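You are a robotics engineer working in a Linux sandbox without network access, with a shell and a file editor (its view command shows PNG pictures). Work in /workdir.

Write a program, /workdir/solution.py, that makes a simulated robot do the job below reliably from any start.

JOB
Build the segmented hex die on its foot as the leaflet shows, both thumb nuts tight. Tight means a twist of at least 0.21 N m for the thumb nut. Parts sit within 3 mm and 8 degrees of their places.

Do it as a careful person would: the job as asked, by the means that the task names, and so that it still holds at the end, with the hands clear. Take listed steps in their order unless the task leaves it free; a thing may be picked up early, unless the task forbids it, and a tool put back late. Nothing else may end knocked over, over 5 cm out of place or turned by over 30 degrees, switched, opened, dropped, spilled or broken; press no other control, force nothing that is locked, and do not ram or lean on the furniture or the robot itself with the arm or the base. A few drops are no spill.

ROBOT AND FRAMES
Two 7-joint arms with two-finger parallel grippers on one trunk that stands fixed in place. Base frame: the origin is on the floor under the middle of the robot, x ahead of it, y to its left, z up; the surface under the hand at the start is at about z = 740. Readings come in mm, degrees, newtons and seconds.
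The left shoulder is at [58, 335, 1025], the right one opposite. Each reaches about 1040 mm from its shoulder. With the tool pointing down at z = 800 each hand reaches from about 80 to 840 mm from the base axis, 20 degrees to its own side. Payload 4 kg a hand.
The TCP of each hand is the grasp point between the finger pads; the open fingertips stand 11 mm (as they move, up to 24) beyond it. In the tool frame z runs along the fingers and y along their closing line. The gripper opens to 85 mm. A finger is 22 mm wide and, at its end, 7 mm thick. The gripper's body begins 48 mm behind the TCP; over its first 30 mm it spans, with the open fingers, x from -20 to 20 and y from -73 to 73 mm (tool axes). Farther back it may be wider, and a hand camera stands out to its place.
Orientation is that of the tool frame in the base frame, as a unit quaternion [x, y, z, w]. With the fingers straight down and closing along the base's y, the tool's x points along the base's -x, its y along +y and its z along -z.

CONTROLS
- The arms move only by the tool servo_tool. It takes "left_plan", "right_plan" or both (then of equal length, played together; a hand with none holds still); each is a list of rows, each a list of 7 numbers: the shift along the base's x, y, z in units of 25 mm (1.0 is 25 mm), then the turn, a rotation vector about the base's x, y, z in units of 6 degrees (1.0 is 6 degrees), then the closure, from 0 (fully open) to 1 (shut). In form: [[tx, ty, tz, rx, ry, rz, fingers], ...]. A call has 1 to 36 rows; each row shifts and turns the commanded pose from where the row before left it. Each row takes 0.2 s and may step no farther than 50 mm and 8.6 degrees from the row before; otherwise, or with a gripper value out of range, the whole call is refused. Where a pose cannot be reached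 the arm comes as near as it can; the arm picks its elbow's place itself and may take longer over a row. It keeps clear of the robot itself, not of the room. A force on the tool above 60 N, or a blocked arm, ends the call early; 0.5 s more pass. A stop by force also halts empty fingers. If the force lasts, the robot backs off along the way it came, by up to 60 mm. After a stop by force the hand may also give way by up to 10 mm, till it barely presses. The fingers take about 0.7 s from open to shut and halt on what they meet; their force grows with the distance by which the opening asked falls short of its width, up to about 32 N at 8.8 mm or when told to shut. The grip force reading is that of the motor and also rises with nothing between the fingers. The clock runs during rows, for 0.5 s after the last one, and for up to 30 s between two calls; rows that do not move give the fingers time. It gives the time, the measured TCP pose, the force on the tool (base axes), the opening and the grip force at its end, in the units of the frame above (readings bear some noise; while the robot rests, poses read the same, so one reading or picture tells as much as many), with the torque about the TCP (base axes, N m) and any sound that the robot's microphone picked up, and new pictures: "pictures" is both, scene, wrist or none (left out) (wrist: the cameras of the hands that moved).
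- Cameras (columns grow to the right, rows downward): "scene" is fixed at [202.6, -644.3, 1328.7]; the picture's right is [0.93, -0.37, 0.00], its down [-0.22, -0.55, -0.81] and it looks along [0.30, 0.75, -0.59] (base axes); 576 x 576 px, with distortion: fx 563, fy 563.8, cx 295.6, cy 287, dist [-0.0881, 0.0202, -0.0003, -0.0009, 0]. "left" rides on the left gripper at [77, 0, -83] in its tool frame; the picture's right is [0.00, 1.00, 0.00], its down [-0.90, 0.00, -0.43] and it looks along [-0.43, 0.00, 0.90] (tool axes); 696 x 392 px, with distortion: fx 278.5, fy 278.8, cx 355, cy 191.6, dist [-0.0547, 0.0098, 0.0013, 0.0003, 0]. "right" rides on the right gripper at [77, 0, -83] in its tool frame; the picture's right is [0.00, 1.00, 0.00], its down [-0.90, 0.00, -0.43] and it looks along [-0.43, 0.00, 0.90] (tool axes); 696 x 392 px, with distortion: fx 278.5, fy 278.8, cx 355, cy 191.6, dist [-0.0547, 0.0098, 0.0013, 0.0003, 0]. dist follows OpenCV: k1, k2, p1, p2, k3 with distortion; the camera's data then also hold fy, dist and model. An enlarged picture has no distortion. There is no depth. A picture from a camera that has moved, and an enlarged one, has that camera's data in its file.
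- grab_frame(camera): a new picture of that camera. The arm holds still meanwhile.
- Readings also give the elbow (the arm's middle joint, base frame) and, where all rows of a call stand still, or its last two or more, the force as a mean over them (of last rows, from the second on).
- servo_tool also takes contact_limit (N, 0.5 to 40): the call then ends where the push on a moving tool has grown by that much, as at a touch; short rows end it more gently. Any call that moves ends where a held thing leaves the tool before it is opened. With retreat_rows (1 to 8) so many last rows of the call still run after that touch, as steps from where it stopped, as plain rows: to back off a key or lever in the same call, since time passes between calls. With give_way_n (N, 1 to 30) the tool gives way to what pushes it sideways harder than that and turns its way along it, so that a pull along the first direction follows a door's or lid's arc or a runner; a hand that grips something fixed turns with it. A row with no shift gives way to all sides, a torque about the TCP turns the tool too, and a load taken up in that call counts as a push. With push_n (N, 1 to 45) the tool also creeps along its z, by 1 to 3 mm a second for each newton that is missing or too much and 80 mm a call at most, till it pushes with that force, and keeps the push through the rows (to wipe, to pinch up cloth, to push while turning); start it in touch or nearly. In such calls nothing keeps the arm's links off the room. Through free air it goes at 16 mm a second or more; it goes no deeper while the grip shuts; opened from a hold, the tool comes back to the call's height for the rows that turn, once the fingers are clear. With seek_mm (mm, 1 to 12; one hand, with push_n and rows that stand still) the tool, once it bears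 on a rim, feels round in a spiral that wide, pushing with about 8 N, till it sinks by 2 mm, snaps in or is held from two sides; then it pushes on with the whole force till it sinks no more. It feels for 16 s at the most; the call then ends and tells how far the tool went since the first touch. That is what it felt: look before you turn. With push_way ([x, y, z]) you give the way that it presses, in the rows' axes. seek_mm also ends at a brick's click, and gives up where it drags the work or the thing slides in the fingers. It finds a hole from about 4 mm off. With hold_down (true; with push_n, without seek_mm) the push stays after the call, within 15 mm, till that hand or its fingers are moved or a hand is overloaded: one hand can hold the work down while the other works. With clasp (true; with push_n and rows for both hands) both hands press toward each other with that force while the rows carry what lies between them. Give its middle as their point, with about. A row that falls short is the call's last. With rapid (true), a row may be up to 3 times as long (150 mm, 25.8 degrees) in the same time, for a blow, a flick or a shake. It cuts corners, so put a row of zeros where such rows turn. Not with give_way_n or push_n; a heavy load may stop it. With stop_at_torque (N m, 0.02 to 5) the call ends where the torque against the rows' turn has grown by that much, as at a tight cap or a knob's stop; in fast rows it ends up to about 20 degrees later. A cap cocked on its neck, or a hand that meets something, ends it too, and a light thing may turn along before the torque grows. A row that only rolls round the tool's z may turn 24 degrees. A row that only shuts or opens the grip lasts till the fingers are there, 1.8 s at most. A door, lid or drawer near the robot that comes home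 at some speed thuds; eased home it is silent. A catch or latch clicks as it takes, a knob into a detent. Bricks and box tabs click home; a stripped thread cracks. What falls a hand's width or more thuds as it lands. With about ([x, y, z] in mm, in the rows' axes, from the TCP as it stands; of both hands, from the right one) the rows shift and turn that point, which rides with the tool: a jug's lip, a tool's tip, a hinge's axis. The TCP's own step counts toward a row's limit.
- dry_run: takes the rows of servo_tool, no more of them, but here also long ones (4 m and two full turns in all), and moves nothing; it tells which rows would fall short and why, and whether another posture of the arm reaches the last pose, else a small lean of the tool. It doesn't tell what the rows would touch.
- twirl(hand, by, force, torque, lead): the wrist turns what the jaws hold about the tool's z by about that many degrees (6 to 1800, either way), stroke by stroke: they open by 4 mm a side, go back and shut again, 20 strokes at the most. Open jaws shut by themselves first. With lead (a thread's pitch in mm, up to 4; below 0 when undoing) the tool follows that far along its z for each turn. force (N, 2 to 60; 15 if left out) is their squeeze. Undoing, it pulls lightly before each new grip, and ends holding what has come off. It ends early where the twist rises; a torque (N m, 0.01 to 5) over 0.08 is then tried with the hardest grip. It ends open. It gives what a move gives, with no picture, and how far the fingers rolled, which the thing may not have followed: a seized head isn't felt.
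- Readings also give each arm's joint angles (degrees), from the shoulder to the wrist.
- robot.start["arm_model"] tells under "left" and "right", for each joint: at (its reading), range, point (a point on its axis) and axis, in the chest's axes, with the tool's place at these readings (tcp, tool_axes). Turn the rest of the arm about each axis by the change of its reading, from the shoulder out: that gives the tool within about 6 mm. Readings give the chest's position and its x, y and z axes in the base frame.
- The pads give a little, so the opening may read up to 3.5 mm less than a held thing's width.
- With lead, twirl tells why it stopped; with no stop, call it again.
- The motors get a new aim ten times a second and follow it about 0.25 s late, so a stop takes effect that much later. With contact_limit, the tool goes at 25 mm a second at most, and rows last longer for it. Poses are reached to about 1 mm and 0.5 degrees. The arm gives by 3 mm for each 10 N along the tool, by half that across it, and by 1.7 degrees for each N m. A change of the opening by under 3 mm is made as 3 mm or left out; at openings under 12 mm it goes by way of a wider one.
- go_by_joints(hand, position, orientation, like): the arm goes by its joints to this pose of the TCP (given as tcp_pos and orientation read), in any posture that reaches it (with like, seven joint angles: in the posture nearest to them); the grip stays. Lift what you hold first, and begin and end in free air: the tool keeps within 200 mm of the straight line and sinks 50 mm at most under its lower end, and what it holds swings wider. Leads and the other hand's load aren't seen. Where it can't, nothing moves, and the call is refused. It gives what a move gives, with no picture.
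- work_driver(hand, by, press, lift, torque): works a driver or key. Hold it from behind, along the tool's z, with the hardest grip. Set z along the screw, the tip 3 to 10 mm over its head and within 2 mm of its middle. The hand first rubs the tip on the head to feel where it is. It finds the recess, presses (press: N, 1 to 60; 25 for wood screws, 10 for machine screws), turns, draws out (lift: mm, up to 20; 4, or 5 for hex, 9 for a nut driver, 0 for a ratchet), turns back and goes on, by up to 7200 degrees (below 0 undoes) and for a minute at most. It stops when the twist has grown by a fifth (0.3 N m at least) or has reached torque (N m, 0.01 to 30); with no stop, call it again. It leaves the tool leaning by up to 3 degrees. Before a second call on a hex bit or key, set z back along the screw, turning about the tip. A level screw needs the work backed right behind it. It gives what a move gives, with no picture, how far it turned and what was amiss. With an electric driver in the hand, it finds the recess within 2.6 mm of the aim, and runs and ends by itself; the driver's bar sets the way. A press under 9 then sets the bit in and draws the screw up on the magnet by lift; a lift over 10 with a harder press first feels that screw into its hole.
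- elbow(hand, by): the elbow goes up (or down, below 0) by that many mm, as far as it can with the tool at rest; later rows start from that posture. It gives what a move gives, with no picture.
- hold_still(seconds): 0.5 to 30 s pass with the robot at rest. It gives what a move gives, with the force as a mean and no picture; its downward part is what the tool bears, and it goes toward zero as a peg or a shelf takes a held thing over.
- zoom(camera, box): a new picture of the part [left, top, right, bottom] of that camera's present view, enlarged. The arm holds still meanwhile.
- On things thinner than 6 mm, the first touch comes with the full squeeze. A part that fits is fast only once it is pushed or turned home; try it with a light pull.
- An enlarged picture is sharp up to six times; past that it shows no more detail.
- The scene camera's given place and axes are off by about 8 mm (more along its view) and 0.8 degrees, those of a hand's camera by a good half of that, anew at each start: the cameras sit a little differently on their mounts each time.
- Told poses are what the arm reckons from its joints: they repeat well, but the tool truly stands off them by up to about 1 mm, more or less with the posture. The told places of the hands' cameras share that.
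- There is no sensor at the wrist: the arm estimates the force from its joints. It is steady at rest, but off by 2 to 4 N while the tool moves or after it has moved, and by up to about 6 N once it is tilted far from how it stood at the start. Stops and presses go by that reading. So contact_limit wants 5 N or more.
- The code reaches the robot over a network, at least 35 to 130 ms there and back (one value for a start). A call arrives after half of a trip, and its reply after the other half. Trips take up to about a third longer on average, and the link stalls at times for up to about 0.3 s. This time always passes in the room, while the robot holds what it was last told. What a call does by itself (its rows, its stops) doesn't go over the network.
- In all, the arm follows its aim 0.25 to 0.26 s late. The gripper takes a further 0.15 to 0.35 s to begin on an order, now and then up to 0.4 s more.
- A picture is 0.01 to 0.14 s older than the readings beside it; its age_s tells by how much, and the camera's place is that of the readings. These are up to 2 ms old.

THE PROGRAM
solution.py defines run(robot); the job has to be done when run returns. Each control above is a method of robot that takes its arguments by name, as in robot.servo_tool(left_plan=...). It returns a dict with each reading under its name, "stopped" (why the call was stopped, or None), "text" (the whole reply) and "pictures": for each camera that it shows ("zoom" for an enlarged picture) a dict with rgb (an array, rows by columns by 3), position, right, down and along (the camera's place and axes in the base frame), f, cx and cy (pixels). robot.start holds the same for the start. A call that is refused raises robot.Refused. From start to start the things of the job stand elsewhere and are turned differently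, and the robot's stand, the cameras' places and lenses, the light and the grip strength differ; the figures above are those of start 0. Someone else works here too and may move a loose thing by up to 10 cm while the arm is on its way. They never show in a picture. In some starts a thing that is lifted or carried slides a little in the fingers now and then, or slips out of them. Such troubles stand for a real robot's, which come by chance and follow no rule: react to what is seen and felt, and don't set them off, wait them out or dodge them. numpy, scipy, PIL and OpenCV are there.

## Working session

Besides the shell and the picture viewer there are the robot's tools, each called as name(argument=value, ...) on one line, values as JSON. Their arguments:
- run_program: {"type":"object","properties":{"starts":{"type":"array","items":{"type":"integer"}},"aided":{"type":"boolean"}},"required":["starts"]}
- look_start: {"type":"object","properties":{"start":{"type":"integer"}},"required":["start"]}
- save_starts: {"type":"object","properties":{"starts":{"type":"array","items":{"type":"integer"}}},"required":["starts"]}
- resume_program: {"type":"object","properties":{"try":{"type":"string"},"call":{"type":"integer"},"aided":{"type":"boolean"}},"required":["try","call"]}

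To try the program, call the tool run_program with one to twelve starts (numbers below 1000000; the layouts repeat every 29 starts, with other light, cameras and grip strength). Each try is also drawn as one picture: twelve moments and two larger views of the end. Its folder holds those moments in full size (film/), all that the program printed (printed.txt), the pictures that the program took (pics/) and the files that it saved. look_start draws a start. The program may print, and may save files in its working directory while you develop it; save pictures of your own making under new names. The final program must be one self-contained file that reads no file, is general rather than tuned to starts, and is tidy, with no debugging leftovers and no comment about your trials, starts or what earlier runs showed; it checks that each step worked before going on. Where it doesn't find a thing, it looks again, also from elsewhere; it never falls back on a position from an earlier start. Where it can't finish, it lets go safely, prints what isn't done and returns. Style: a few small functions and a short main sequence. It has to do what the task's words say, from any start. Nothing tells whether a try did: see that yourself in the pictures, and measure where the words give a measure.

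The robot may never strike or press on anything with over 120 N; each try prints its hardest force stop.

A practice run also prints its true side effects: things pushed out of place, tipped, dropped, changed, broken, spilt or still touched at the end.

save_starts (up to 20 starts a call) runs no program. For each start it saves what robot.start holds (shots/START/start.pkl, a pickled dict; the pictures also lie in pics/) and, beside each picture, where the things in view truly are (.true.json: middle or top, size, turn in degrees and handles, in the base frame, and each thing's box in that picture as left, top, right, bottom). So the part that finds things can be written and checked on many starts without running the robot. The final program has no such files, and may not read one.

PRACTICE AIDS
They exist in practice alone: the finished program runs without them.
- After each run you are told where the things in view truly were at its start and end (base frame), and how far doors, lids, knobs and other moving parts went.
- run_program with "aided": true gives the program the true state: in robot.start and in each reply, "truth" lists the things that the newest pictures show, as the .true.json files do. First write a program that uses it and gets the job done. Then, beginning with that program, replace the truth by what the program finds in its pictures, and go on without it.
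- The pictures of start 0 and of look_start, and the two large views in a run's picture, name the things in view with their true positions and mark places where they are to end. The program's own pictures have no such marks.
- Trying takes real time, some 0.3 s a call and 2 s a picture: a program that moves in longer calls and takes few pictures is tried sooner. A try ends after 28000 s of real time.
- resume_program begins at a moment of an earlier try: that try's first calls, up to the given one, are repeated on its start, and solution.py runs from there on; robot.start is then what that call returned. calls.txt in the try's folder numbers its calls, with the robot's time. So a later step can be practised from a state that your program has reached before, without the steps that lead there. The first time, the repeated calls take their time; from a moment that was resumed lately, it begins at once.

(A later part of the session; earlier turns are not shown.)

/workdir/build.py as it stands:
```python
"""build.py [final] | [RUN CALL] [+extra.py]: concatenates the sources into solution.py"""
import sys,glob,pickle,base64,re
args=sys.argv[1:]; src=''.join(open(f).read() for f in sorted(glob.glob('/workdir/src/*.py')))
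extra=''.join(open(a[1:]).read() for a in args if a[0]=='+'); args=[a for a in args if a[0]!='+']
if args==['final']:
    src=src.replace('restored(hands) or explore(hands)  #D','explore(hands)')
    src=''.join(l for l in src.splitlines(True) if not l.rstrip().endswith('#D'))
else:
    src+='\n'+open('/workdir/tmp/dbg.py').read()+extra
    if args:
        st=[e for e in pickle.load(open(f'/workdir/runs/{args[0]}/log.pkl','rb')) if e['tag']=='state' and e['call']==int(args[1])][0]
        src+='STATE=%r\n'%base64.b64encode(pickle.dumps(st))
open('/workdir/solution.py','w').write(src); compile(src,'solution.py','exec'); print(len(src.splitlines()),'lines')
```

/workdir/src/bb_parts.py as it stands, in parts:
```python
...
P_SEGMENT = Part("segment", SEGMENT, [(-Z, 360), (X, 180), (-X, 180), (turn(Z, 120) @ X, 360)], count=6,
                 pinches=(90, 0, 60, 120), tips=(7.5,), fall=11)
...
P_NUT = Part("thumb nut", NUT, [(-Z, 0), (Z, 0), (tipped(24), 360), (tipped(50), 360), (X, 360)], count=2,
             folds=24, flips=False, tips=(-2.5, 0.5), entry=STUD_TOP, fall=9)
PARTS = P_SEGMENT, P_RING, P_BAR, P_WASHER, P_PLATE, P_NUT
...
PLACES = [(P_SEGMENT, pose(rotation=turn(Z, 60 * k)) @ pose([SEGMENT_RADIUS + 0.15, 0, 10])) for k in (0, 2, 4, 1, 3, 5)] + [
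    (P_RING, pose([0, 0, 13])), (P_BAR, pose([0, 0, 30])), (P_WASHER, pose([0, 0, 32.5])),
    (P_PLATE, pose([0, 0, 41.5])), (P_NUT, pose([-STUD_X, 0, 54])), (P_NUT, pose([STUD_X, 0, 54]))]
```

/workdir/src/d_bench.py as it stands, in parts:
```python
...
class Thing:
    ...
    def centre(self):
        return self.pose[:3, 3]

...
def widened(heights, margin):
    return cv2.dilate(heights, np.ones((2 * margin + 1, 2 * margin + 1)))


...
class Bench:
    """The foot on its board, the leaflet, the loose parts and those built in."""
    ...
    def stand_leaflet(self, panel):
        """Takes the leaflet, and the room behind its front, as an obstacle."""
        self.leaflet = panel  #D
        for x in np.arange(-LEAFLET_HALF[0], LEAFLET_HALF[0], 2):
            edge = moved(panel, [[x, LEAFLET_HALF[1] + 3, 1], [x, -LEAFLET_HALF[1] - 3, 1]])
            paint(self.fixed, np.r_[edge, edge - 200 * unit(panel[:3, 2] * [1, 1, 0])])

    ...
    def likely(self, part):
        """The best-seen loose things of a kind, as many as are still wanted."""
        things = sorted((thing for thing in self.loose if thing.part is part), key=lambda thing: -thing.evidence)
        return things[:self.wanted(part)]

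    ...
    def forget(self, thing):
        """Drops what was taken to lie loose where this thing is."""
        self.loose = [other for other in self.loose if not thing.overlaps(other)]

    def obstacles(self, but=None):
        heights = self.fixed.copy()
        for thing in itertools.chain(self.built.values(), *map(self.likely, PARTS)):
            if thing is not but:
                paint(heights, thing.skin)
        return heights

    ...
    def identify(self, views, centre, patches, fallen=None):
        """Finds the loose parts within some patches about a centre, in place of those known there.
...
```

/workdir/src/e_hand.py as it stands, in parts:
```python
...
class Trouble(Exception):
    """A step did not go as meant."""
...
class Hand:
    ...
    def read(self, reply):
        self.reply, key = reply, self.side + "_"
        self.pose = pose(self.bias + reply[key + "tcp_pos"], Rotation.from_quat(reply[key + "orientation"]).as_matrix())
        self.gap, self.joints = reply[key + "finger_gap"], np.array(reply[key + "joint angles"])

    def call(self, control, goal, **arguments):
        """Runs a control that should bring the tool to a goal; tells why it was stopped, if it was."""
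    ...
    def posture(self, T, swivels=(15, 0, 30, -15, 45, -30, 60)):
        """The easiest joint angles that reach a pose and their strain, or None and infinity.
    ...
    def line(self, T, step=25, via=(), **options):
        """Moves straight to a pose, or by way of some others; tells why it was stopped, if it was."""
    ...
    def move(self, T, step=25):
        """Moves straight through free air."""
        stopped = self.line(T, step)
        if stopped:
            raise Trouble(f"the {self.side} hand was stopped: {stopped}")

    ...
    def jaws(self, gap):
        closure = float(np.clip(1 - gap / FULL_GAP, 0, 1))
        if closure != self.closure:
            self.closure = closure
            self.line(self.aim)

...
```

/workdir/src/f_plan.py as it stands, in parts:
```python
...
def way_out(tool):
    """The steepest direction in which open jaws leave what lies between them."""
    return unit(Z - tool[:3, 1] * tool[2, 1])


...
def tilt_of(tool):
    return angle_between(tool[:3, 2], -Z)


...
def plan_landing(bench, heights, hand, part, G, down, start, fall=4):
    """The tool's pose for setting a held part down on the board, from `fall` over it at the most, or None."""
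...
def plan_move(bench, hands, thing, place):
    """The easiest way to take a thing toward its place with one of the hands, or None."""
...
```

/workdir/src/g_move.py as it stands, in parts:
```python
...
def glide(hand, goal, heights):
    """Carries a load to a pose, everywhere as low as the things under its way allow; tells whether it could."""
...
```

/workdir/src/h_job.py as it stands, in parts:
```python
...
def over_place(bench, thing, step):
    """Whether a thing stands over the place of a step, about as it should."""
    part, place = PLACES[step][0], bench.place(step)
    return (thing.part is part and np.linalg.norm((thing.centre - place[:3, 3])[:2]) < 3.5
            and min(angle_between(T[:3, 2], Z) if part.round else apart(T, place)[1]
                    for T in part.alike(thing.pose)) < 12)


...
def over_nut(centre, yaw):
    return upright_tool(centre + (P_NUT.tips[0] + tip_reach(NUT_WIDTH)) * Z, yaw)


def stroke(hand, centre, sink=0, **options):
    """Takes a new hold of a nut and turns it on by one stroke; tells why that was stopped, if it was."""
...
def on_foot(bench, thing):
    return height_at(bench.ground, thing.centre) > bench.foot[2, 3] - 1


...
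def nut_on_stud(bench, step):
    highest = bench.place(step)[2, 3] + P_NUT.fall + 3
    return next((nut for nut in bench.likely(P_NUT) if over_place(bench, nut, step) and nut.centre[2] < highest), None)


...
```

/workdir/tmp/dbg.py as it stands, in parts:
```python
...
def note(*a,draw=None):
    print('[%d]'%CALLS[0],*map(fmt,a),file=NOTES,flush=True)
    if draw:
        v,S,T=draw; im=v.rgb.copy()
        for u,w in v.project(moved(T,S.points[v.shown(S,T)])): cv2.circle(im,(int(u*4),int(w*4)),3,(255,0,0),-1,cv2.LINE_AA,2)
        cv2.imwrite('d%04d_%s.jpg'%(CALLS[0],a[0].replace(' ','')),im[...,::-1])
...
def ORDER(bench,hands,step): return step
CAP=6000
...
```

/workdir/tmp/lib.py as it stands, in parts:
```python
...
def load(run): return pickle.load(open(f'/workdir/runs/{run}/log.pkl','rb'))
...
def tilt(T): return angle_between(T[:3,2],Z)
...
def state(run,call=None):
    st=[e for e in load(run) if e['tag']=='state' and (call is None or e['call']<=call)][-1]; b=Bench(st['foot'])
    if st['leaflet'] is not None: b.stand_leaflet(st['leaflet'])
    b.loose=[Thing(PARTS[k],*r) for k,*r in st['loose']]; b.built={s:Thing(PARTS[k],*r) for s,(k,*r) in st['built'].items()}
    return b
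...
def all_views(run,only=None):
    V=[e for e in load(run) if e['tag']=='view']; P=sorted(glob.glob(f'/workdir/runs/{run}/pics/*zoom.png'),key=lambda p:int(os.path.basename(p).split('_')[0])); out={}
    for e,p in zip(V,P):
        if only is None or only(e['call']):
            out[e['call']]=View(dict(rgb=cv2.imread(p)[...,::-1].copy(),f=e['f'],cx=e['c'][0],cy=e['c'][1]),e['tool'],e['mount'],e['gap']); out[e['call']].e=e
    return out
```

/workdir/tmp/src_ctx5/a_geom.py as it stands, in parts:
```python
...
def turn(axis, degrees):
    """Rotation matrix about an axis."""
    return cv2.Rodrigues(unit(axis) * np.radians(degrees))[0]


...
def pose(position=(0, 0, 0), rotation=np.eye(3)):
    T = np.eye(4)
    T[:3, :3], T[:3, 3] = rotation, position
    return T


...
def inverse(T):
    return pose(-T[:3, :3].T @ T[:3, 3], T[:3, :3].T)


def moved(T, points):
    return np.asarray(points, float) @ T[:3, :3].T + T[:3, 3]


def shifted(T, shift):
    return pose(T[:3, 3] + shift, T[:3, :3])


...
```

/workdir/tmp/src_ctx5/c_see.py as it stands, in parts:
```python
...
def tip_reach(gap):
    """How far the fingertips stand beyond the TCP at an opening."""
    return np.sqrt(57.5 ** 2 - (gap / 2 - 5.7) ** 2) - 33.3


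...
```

View /workdir/tmp/a.png

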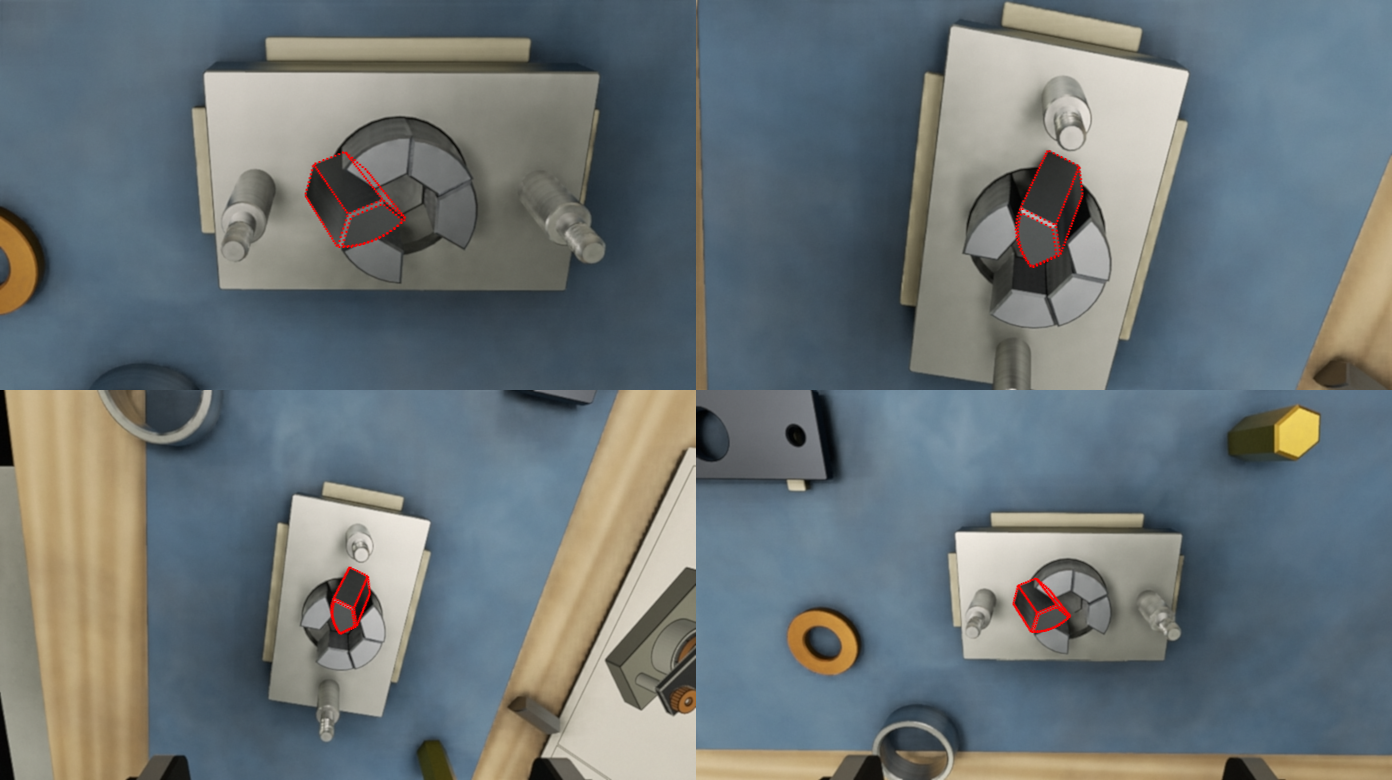

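```bash
cd /workdir && cat >> tmp/lib.py <<'EOF'
class Rb: pass
def hands_of(st):
    rb=Rb(); rb.start=pickle.load(open(f'/workdir/shots/{st}/start.pkl','rb')); H=[Hand(rb,'right'),Hand(rb,'left')]; H[0].other,H[1].other=H[::-1]; return H
def showplan(B,H,t,step=None):
    t0=time.process_time(); part=t.part; F=B.foot
    place=B.place(step if step is not None else [k for k,(q,p) in enumerate(PLACES) if q is part][0]); h=H[int(t.centre[1]>0)]; m=plan_move(B,[h,h.other],t,place)
    if m is None: return print('   NO PLAN',part.name,t.centre,t.pose[2,:3],'%.1fs'%(time.process_time()-t0))
    tool=m.T@m.G; s='   %s %s down%s %s cost %.1f tilt %.0f cz %.2f w %.1f'%(part.name,t.centre-F[:3,3],-t.pose[2,:3],m.hand.side,m.cost,tilt_of(tool),tool[2,1],m.width)
    if m.downs:
        la=plan_landing(B,widened(B.obstacles(t),2),m.hand,part,m.G,m.downs[0],m.joints)
        s+=' -> down %s land %s axis %s tip %s'%(m.downs[0],la[:3,3]-F[:3,3],la[:3,2],moved(m.G,[0,0,tip_reach(m.width)]))
        h=m.hand; h.aim=h.pose=shifted(tool,45*way_out(tool)); h.joints=h.posture(h.aim)[0]; h.gap=m.width; h.load=Thing(part,inverse(m.G))
        out=[]; h.line=lambda T,step,via: out.extend(via+[T]); glide(h,shifted(la,22*Z),B.obstacles(t))
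        s+=' path %d zmax %.0f'%(len(out),max(moved(T@h.load.pose,part.skin)[:,2].min() for T in out)-F[2,3]+24); h.load=None
    print(s,'%.1fs'%(time.process_time()-t0)); return m
EOF
cat > tmp/t13.py <<'EOF'
exec(open('tmp/lib.py').read())
run='019_start8'; B=state(run,224); V=all_views(run,lambda c:c in(222,224)); H=hands_of(8)
f=B.identify(list(V.values()),B.foot[:3,3]-15*Z,(3,3),P_SEGMENT); print([(t.part.name,t.share,t.centre) for t in f])
t=[t for t in f if t.part is P_SEGMENT][0]; print(on_foot(B,t),over_place(B,t,4)); showplan(B,H,t,4)
for st in (0,1,4,5,6,8,12,17):
    lp,ls=pickle.load(open(f'tmp/bench{st}.pkl','rb')); B=Bench(pickle.load(open('tmp/mounts.pkl','rb'))[st,'right'][1]); B.stand_leaflet(lp); B.loose=[Thing(PARTS[k],*r) for k,*r in ls]; print(st)
    for part in PARTS:
        for t in B.likely(part):
            if 8<tilt(t.pose) and (tilt(t.pose)<172 or not part.flips): showplan(B,hands_of(st),t)
EOF
python tmp/t13.py
```

```text
[('stress ring', np.float64(0.6408551613354666), array([336.86,  17.92, 765.18])), ('hex bar', np.float64(0.7092913378558453), array([ 543.5 , -189.6 ,  782.18])), ('segment', np.float64(0.6546408721933122), array([456.11, -72.6 , 793.46]))]
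True False
   segment [ 1.7  16.42 17.28] down[ 0.29  0.26 -0.92] right cost 14.9 tilt 2 cz 0.00 w 17.9 -> down [-0. -0. -1.] land [97.23  6.47 27.4 ] axis [ 0.3  -0.17 -0.94] tip [-1.99 -3.63 10.75] path 16 zmax 66 1.4s
0
   segment [  67.75 -318.28  -29.2 ] down[ 1.   -0.08 -0.01] right cost 14.8 tilt 20 cz -0.00 w 23.7 -> down [-0. -0. -1.] land [ -44.12 -277.11    8.16] axis [-0.47  0.81 -0.34] tip [ 2.68 -0.    6.  ] path 41 zmax 33 1.2s
   stress ring [  1.57 298.11 -13.27] down[-0.36  0.03 -0.93] left cost 0.7 tilt 21 cz -0.00 w 59.0 0.1s
1
   segment [160.44  -2.12 -28.82] down[-1.    0.01 -0.01] right cost 12.7 tilt 24 cz 0.00 w 23.7 -> down [-0. -0. -1.] land [ 10.35 182.08   1.97] axis [-0.45  0.78 -0.42] tip [-0.94  0.   -2.11] path 21 zmax 92 1.0s
   segment [-155.08 -261.16  -27.6 ] down[-1.    0.03 -0.01] right cost 12.8 tilt 46 cz -0.00 w 23.7 -> down [-0. -0. -1.] land [ -93.48 -251.61    4.48] axis [-0.61 -0.35 -0.71] tip [-0.11 -0.   -6.4 ] path 29 zmax 34 1.3s
   thumb nut [-140.13  135.62  -26.16] down[-0.37 -0.01 -0.93] right cost 2.9 tilt 22 cz 0.00 w 27.4 0.1s
4
   segment [  28.09 -321.82  -27.11] down[-0.49  0.87 -0.  ] right cost 12.6 tilt 50 cz 0.00 w 17.9 -> down [-0. -0. -1.] land [  43.85 -273.41    5.6 ] axis [-0.32  0.56 -0.77] tip [ 0.1   0.01 -6.87] path 34 zmax 33 1.8s
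   thumb nut [-146.18  209.85  -21.57] down[ 1.   -0.01  0.  ] left cost 16.9 tilt 25 cz 0.00 w 27.4 -> down [-1. -0.  0.] land [-101.2   223.93    6.6 ] axis [-0.37 -0.21 -0.91] tip [-4.53 -0.    2.11] path 9 zmax 34 0.8s
5
   segment [  60.53 -316.68  -29.21] down[1.   0.08 0.01] right cost 14.8 tilt 19 cz -0.00 w 23.7 -> down [-0. -0. -1.] land [ -36.   -259.71    8.2 ] axis [ 0.    0.94 -0.34] tip [2.72 0.   6.03] path 33 zmax 46 1.2s
   stress ring [-144.24  200.98  -14.67] down[-0.3   0.01 -0.95] right cost 1.7 tilt 17 cz -0.00 w 59.0 0.2s
   hex bar [-166.41 -166.85  -26.3 ] down[1.   0.01 0.  ] right cost 12.6 tilt 30 cz 0.00 w 23.1 -> down [-0. -0. -1.] land [ -72.   -217.01   13.44] axis [ 0.    0.87 -0.5 ] tip [-3.69 -0.   -4.51] path 24 zmax 33 3.0s
   thumb nut [ 139.45 -166.45  -23.36] down[-0.84  0.01 -0.54] right cost 13.3 tilt 8 cz -0.00 w 27.4 -> down [-0. -0. -1.] land [108.   -36.89  -0.12] axis [ 0.    0.91 -0.42] tip [-4.53  0.    5.89] path 22 zmax 33 0.9s
6
   washer [-103.25  297.09  -21.74] down[-0.41 -0.02 -0.91] left cost 2.3 tilt 24 cz 0.00 w 46.8 0.1s
   thumb nut [-38.99 300.32 -25.35] down[-0.34 -0.15 -0.93] left cost 1.9 tilt 22 cz -0.00 w 27.4 0.1s
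8
   segment [ 154.67 -153.48  -29.06] down[ 1.   -0.09 -0.01] right cost 14.8 tilt 20 cz 0.00 w 23.7 -> down [-0. -0. -1.] land [  90.   -179.84    8.03] axis [ 0.    0.94 -0.34] tip [ 2.59 -0.    5.87] path 28 zmax 33 0.9s
   segment [160.81 -58.41 -27.52] down[-0.48  0.87  0.  ] right cost 16.0 tilt 5 cz -0.00 w 17.9 -> down [-0.48  0.87  0.  ] land [ 106.37 -199.56    5.49] axis [ 0.08 -0.03 -1.  ] tip [-1.51  2.81  0.42] path 8 zmax 33 1.3s
   thumb nut [-162.83  168.47  -27.65] down[ 0.01 -0.01  1.  ] left cost 15.8 tilt 36 cz 0.00 w 27.4 -> down [-1.  0.  0.] land [-92.5  188.95   0.35] axis [-0.71 -0.41 -0.57] tip [-2.9   0.    1.46] path 23 zmax 33 1.3s
   thumb nut [-98.34 304.78 -21.58] down[ 1.   -0.08 -0.01] left cost 14.7 tilt 49 cz 0.00 w 27.4 -> down [-0. -0. -1.] land [-102.01  250.38    6.28] axis [-0.32 -0.56 -0.77] tip [ 3.21 -0.    4.17] path 28 zmax 34 0.8s
12
   segment [-153.79 -156.64  -28.94] down[ 1.   -0.08  0.01] right cost 14.5 tilt 25 cz -0.00 w 23.7 -> down [-0. -0. -1.] land [  63.88 -137.11    0.23] axis [-0.45  0.78 -0.42] tip [ 1.88 -0.   -3.86] path 27 zmax 33 1.2s
   segment [-159.93   33.81  -25.96] down[-0.5   0.87 -0.  ] right cost 12.6 tilt 45 cz -0.00 w 17.9 -> down [-0. -0. -1.] land [ -56.72 -139.91    4.7 ] axis [-0.71  0.   -0.71] tip [-0.8   1.58 -6.35] path 32 zmax 94 1.8s
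   hex bar [  27.52 -327.61  -26.4 ] down[ 1.    0.   -0.01] right cost 12.4 tilt 50 cz -0.00 w 23.1 -> down [-0. -0. -1.] land [  61.35 -192.72   17.44] axis [-0.32  0.56 -0.77] tip [ 0.67  0.   -6.87] path 34 zmax 48 2.8s
   thumb nut [-143.8   239.01  -23.82] down[-0.71 -0.05 -0.7 ] left cost 13.1 tilt 14 cz 0.00 w 27.4 -> down [-0. -0. -1.] land [ -9.7  274.37   3.17] axis [-0.43 -0.75 -0.5 ] tip [-3.88 -0.    7.35] path 18 zmax 34 1.3s
17
   segment [-151.44 -186.89  -29.56] down[-1.    0.02 -0.  ] right cost 12.7 tilt 25 cz -0.00 w 23.7 -> down [-0. -0. -1.] land [ -90.   -160.7     1.97] axis [ 0.    0.91 -0.42] tip [-0.94 -0.   -2.11] path 23 zmax 33 1.4s
   washer [-133.41   48.61  -20.63] down[-0.5   0.03 -0.87] left cost 1.9 tilt 30 cz 0.00 w 46.8 0.1s
   thumb nut [-145.64  115.19  -24.56] down[-0.71 -0.06 -0.7 ] right cost 12.8 tilt 4 cz 0.00 w 27.4 -> down [-0. -0. -1.] land [-100.86  167.63    3.98] axis [-0.38  0.66 -0.64] tip [-3.83 -0.    4.79] path 19 zmax 34 1.0s
```

```bash
cd /workdir && cat > tmp/mkmodes.py <<'EOF'
"""mkmodes.py start=mode ...: writes tmp/modes.py, which keys dev modes on the start's readings"""
import sys,pickle
M={}
for a in sys.argv[1:]:
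    s,m=a.split('='); st=pickle.load(open(f'/workdir/shots/{s}/start.pkl','rb')); M[tuple(st['left_tcp_pos'])+tuple(st['right_tcp_pos'])]=(m,int(s))
open('/workdir/tmp/modes.py','w').write('MODES=%r\n'%M+open('/workdir/tmp/x7.py').read())
EOF
cat > tmp/x7.py <<'EOF'
MODE=[None]; _run2=run
def run(robot):
    global ORDER,run_down,turn_on,glide,line_up,RNG,CAP
    key=np.r_[robot.start['left_tcp_pos'],robot.start['right_tcp_pos']]
    mode,seed=next((v for k,v in MODES.items() if np.abs(key-k).max()<0.35),('normal',0)); note('MODE',mode); RNG=np.random.default_rng(seed+int(T0)%1000)
    if mode=='twist': ORDER=lambda b,h,s:10 if 9 in b.built else 9; run_down=twist_test
    if mode=='stress':
        run_down=lambda *a:None; turn_on=fake_turn; glide=drop_glide; line_up=drop_line_up; ORDER=arm_drop; CAP=3600
    _run2(robot)
DROP={'phase':None,'done':set()}
def arm_drop(bench,hands,step):
    DROP['step']=step; DROP['bench']=bench
    DROP['phase']=None if step in DROP['done'] else RNG.choice(['transit','transit','over'])
    return step
def fake_turn(bench,hand,step,nut):
    bench.forget(nut_on_stud(bench,step)); bench.built[step]=Thing(P_NUT,bench.place(step)); raise Trouble('(faked nut)')
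def do_drop(hand,via,what):
    DROP['done'].add(DROP['step']); DROP['phase']=None; name=hand.load.part.name; hand.load=None; gap=hand.gap
    if len(via)>1: hand.line(via[-2],35,via[:-2])
    hand.closure=1-(gap+7)/85; hand.line(via[-1],6); note('FORCED DROP',name,what,hand.pose[:3,3]-DROP['bench'].foot[:3,3]); hand.jaws(0)
    raise Trouble(f'forced drop of {name}')
_glide=glide; _line_up=line_up
def drop_glide(hand,goal,heights):
    if DROP['phase']!='transit' or np.linalg.norm((goal[:3,3]-DROP['bench'].foot[:3,3])[:2])>60: return _glide(hand,goal,heights)
    out=[]; hand.line=lambda T,step,via:out.extend(via+[T]); _glide(hand,goal,heights); del hand.line
    d=np.array([np.linalg.norm((T[:3,3]-goal[:3,3])[:2]) for T in out]); want=RNG.uniform(5,90)
    do_drop(hand,out[:max(2,int(np.abs(d-want).argmin())+1)],'transit')
def drop_line_up(bench,hand,place,over):
    if DROP['phase']=='over': do_drop(hand,[shifted(hand.aim,[*RNG.normal(0,2,2),0])],'over')
    return _line_up(bench,hand,place,over)
def twist_test(hand,seat,rise):
    for count in range(7): stroke(hand,seat+(rise-count)*Z,1.0)
    side=hand.side; tq=lambda:hand.reply[side+'_torque'][2]; at=seat+(0.6)*Z; last=[0]
    def theta(tag):
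        r=hand.robot.grab_frame(camera=side); y=[t['yaw'] for t in r.get('truth') or [] if t['name']=='thumb nut' and np.linalg.norm(t['centre']-seat)<20]
        d=(last[0]-y[0]+180)%360-180 if y else 0; last[0]=y[0] if y else 0
        note(tag,y,'went',d,'tq',tq(),'grip',hand.reply[side+'_finger_force'],'j7',hand.joints[6],'t',hand.reply['clock']); return d
    def roll(deg,step):
        n=int(np.ceil(abs(deg)/step)); hand.call('servo_tool',hand.aim@pose(rotation=turn(Z,deg)),**{side+'_plan':[[0,0,0,0,0,-deg/n/6,hand.closure]]*n})
    def regrip(gap,to=-135):
        hand.jaws(35.4); hand.move(over_nut(at,np.degrees(np.arctan2(-hand.aim[1,0],-hand.aim[0,0])))); hand.roll(to-hand.joints[6]*hand.sign); hand.jaws(gap)
    def release(gap):
        a=tq(); hand.jaws(35.4); note('RELEASE twist',a-tq()); hand.jaws(gap)
    LIGHT=25.8
    regrip(LIGHT); theta('start')
    for k in range(16):
        if hand.joints[6]*hand.sign>100: regrip(LIGHT)
        roll(36,12)
        if theta('A 36')<20: break
    regrip(0,-60); roll(-60,8); theta('B loosen 60'); hand.jaws(35.4); hand.jaws(LIGHT)
    for k in range(12): roll(6,3); theta('C light 6')
    release(0)
    for k in range(6): roll(6,3); theta('D full 6')
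    release(0)
    for k in range(6): regrip(0); roll(288,24); theta('E fast 288')
    release(0)
    for k in range(2): regrip(0); roll(280,8); theta('F slow 280')
    for k in range(3): roll(-40,8); theta('G undo 40')
    hand.jaws(35.4); raise Done
EOF
python tmp/mkmodes.py 1=twist 2=twist 11=stress 13=stress 7=stress 9=stress 10=stress && python build.py +tmp/modes.py && python tmp/lint.py | grep -v "unused local" | cut -c1-150
```

```text
1865 lines
undefined RNG in arm_drop 1817
undefined RNG in drop_glide 1829
undefined RNG in drop_line_up 1834
unused globals ['MODE', 'SEGMENT_RADIUS']
unused attrs {'rings'}
long lines [165, 298, 984, 998, 1165, 1253, 1325, 1340, 1351, 1414, 1439, 1460, 1513, 1574, 1597, 1646, 1754, 1758, 1759, 1769, 1787, 1788, 1789, 1797
```

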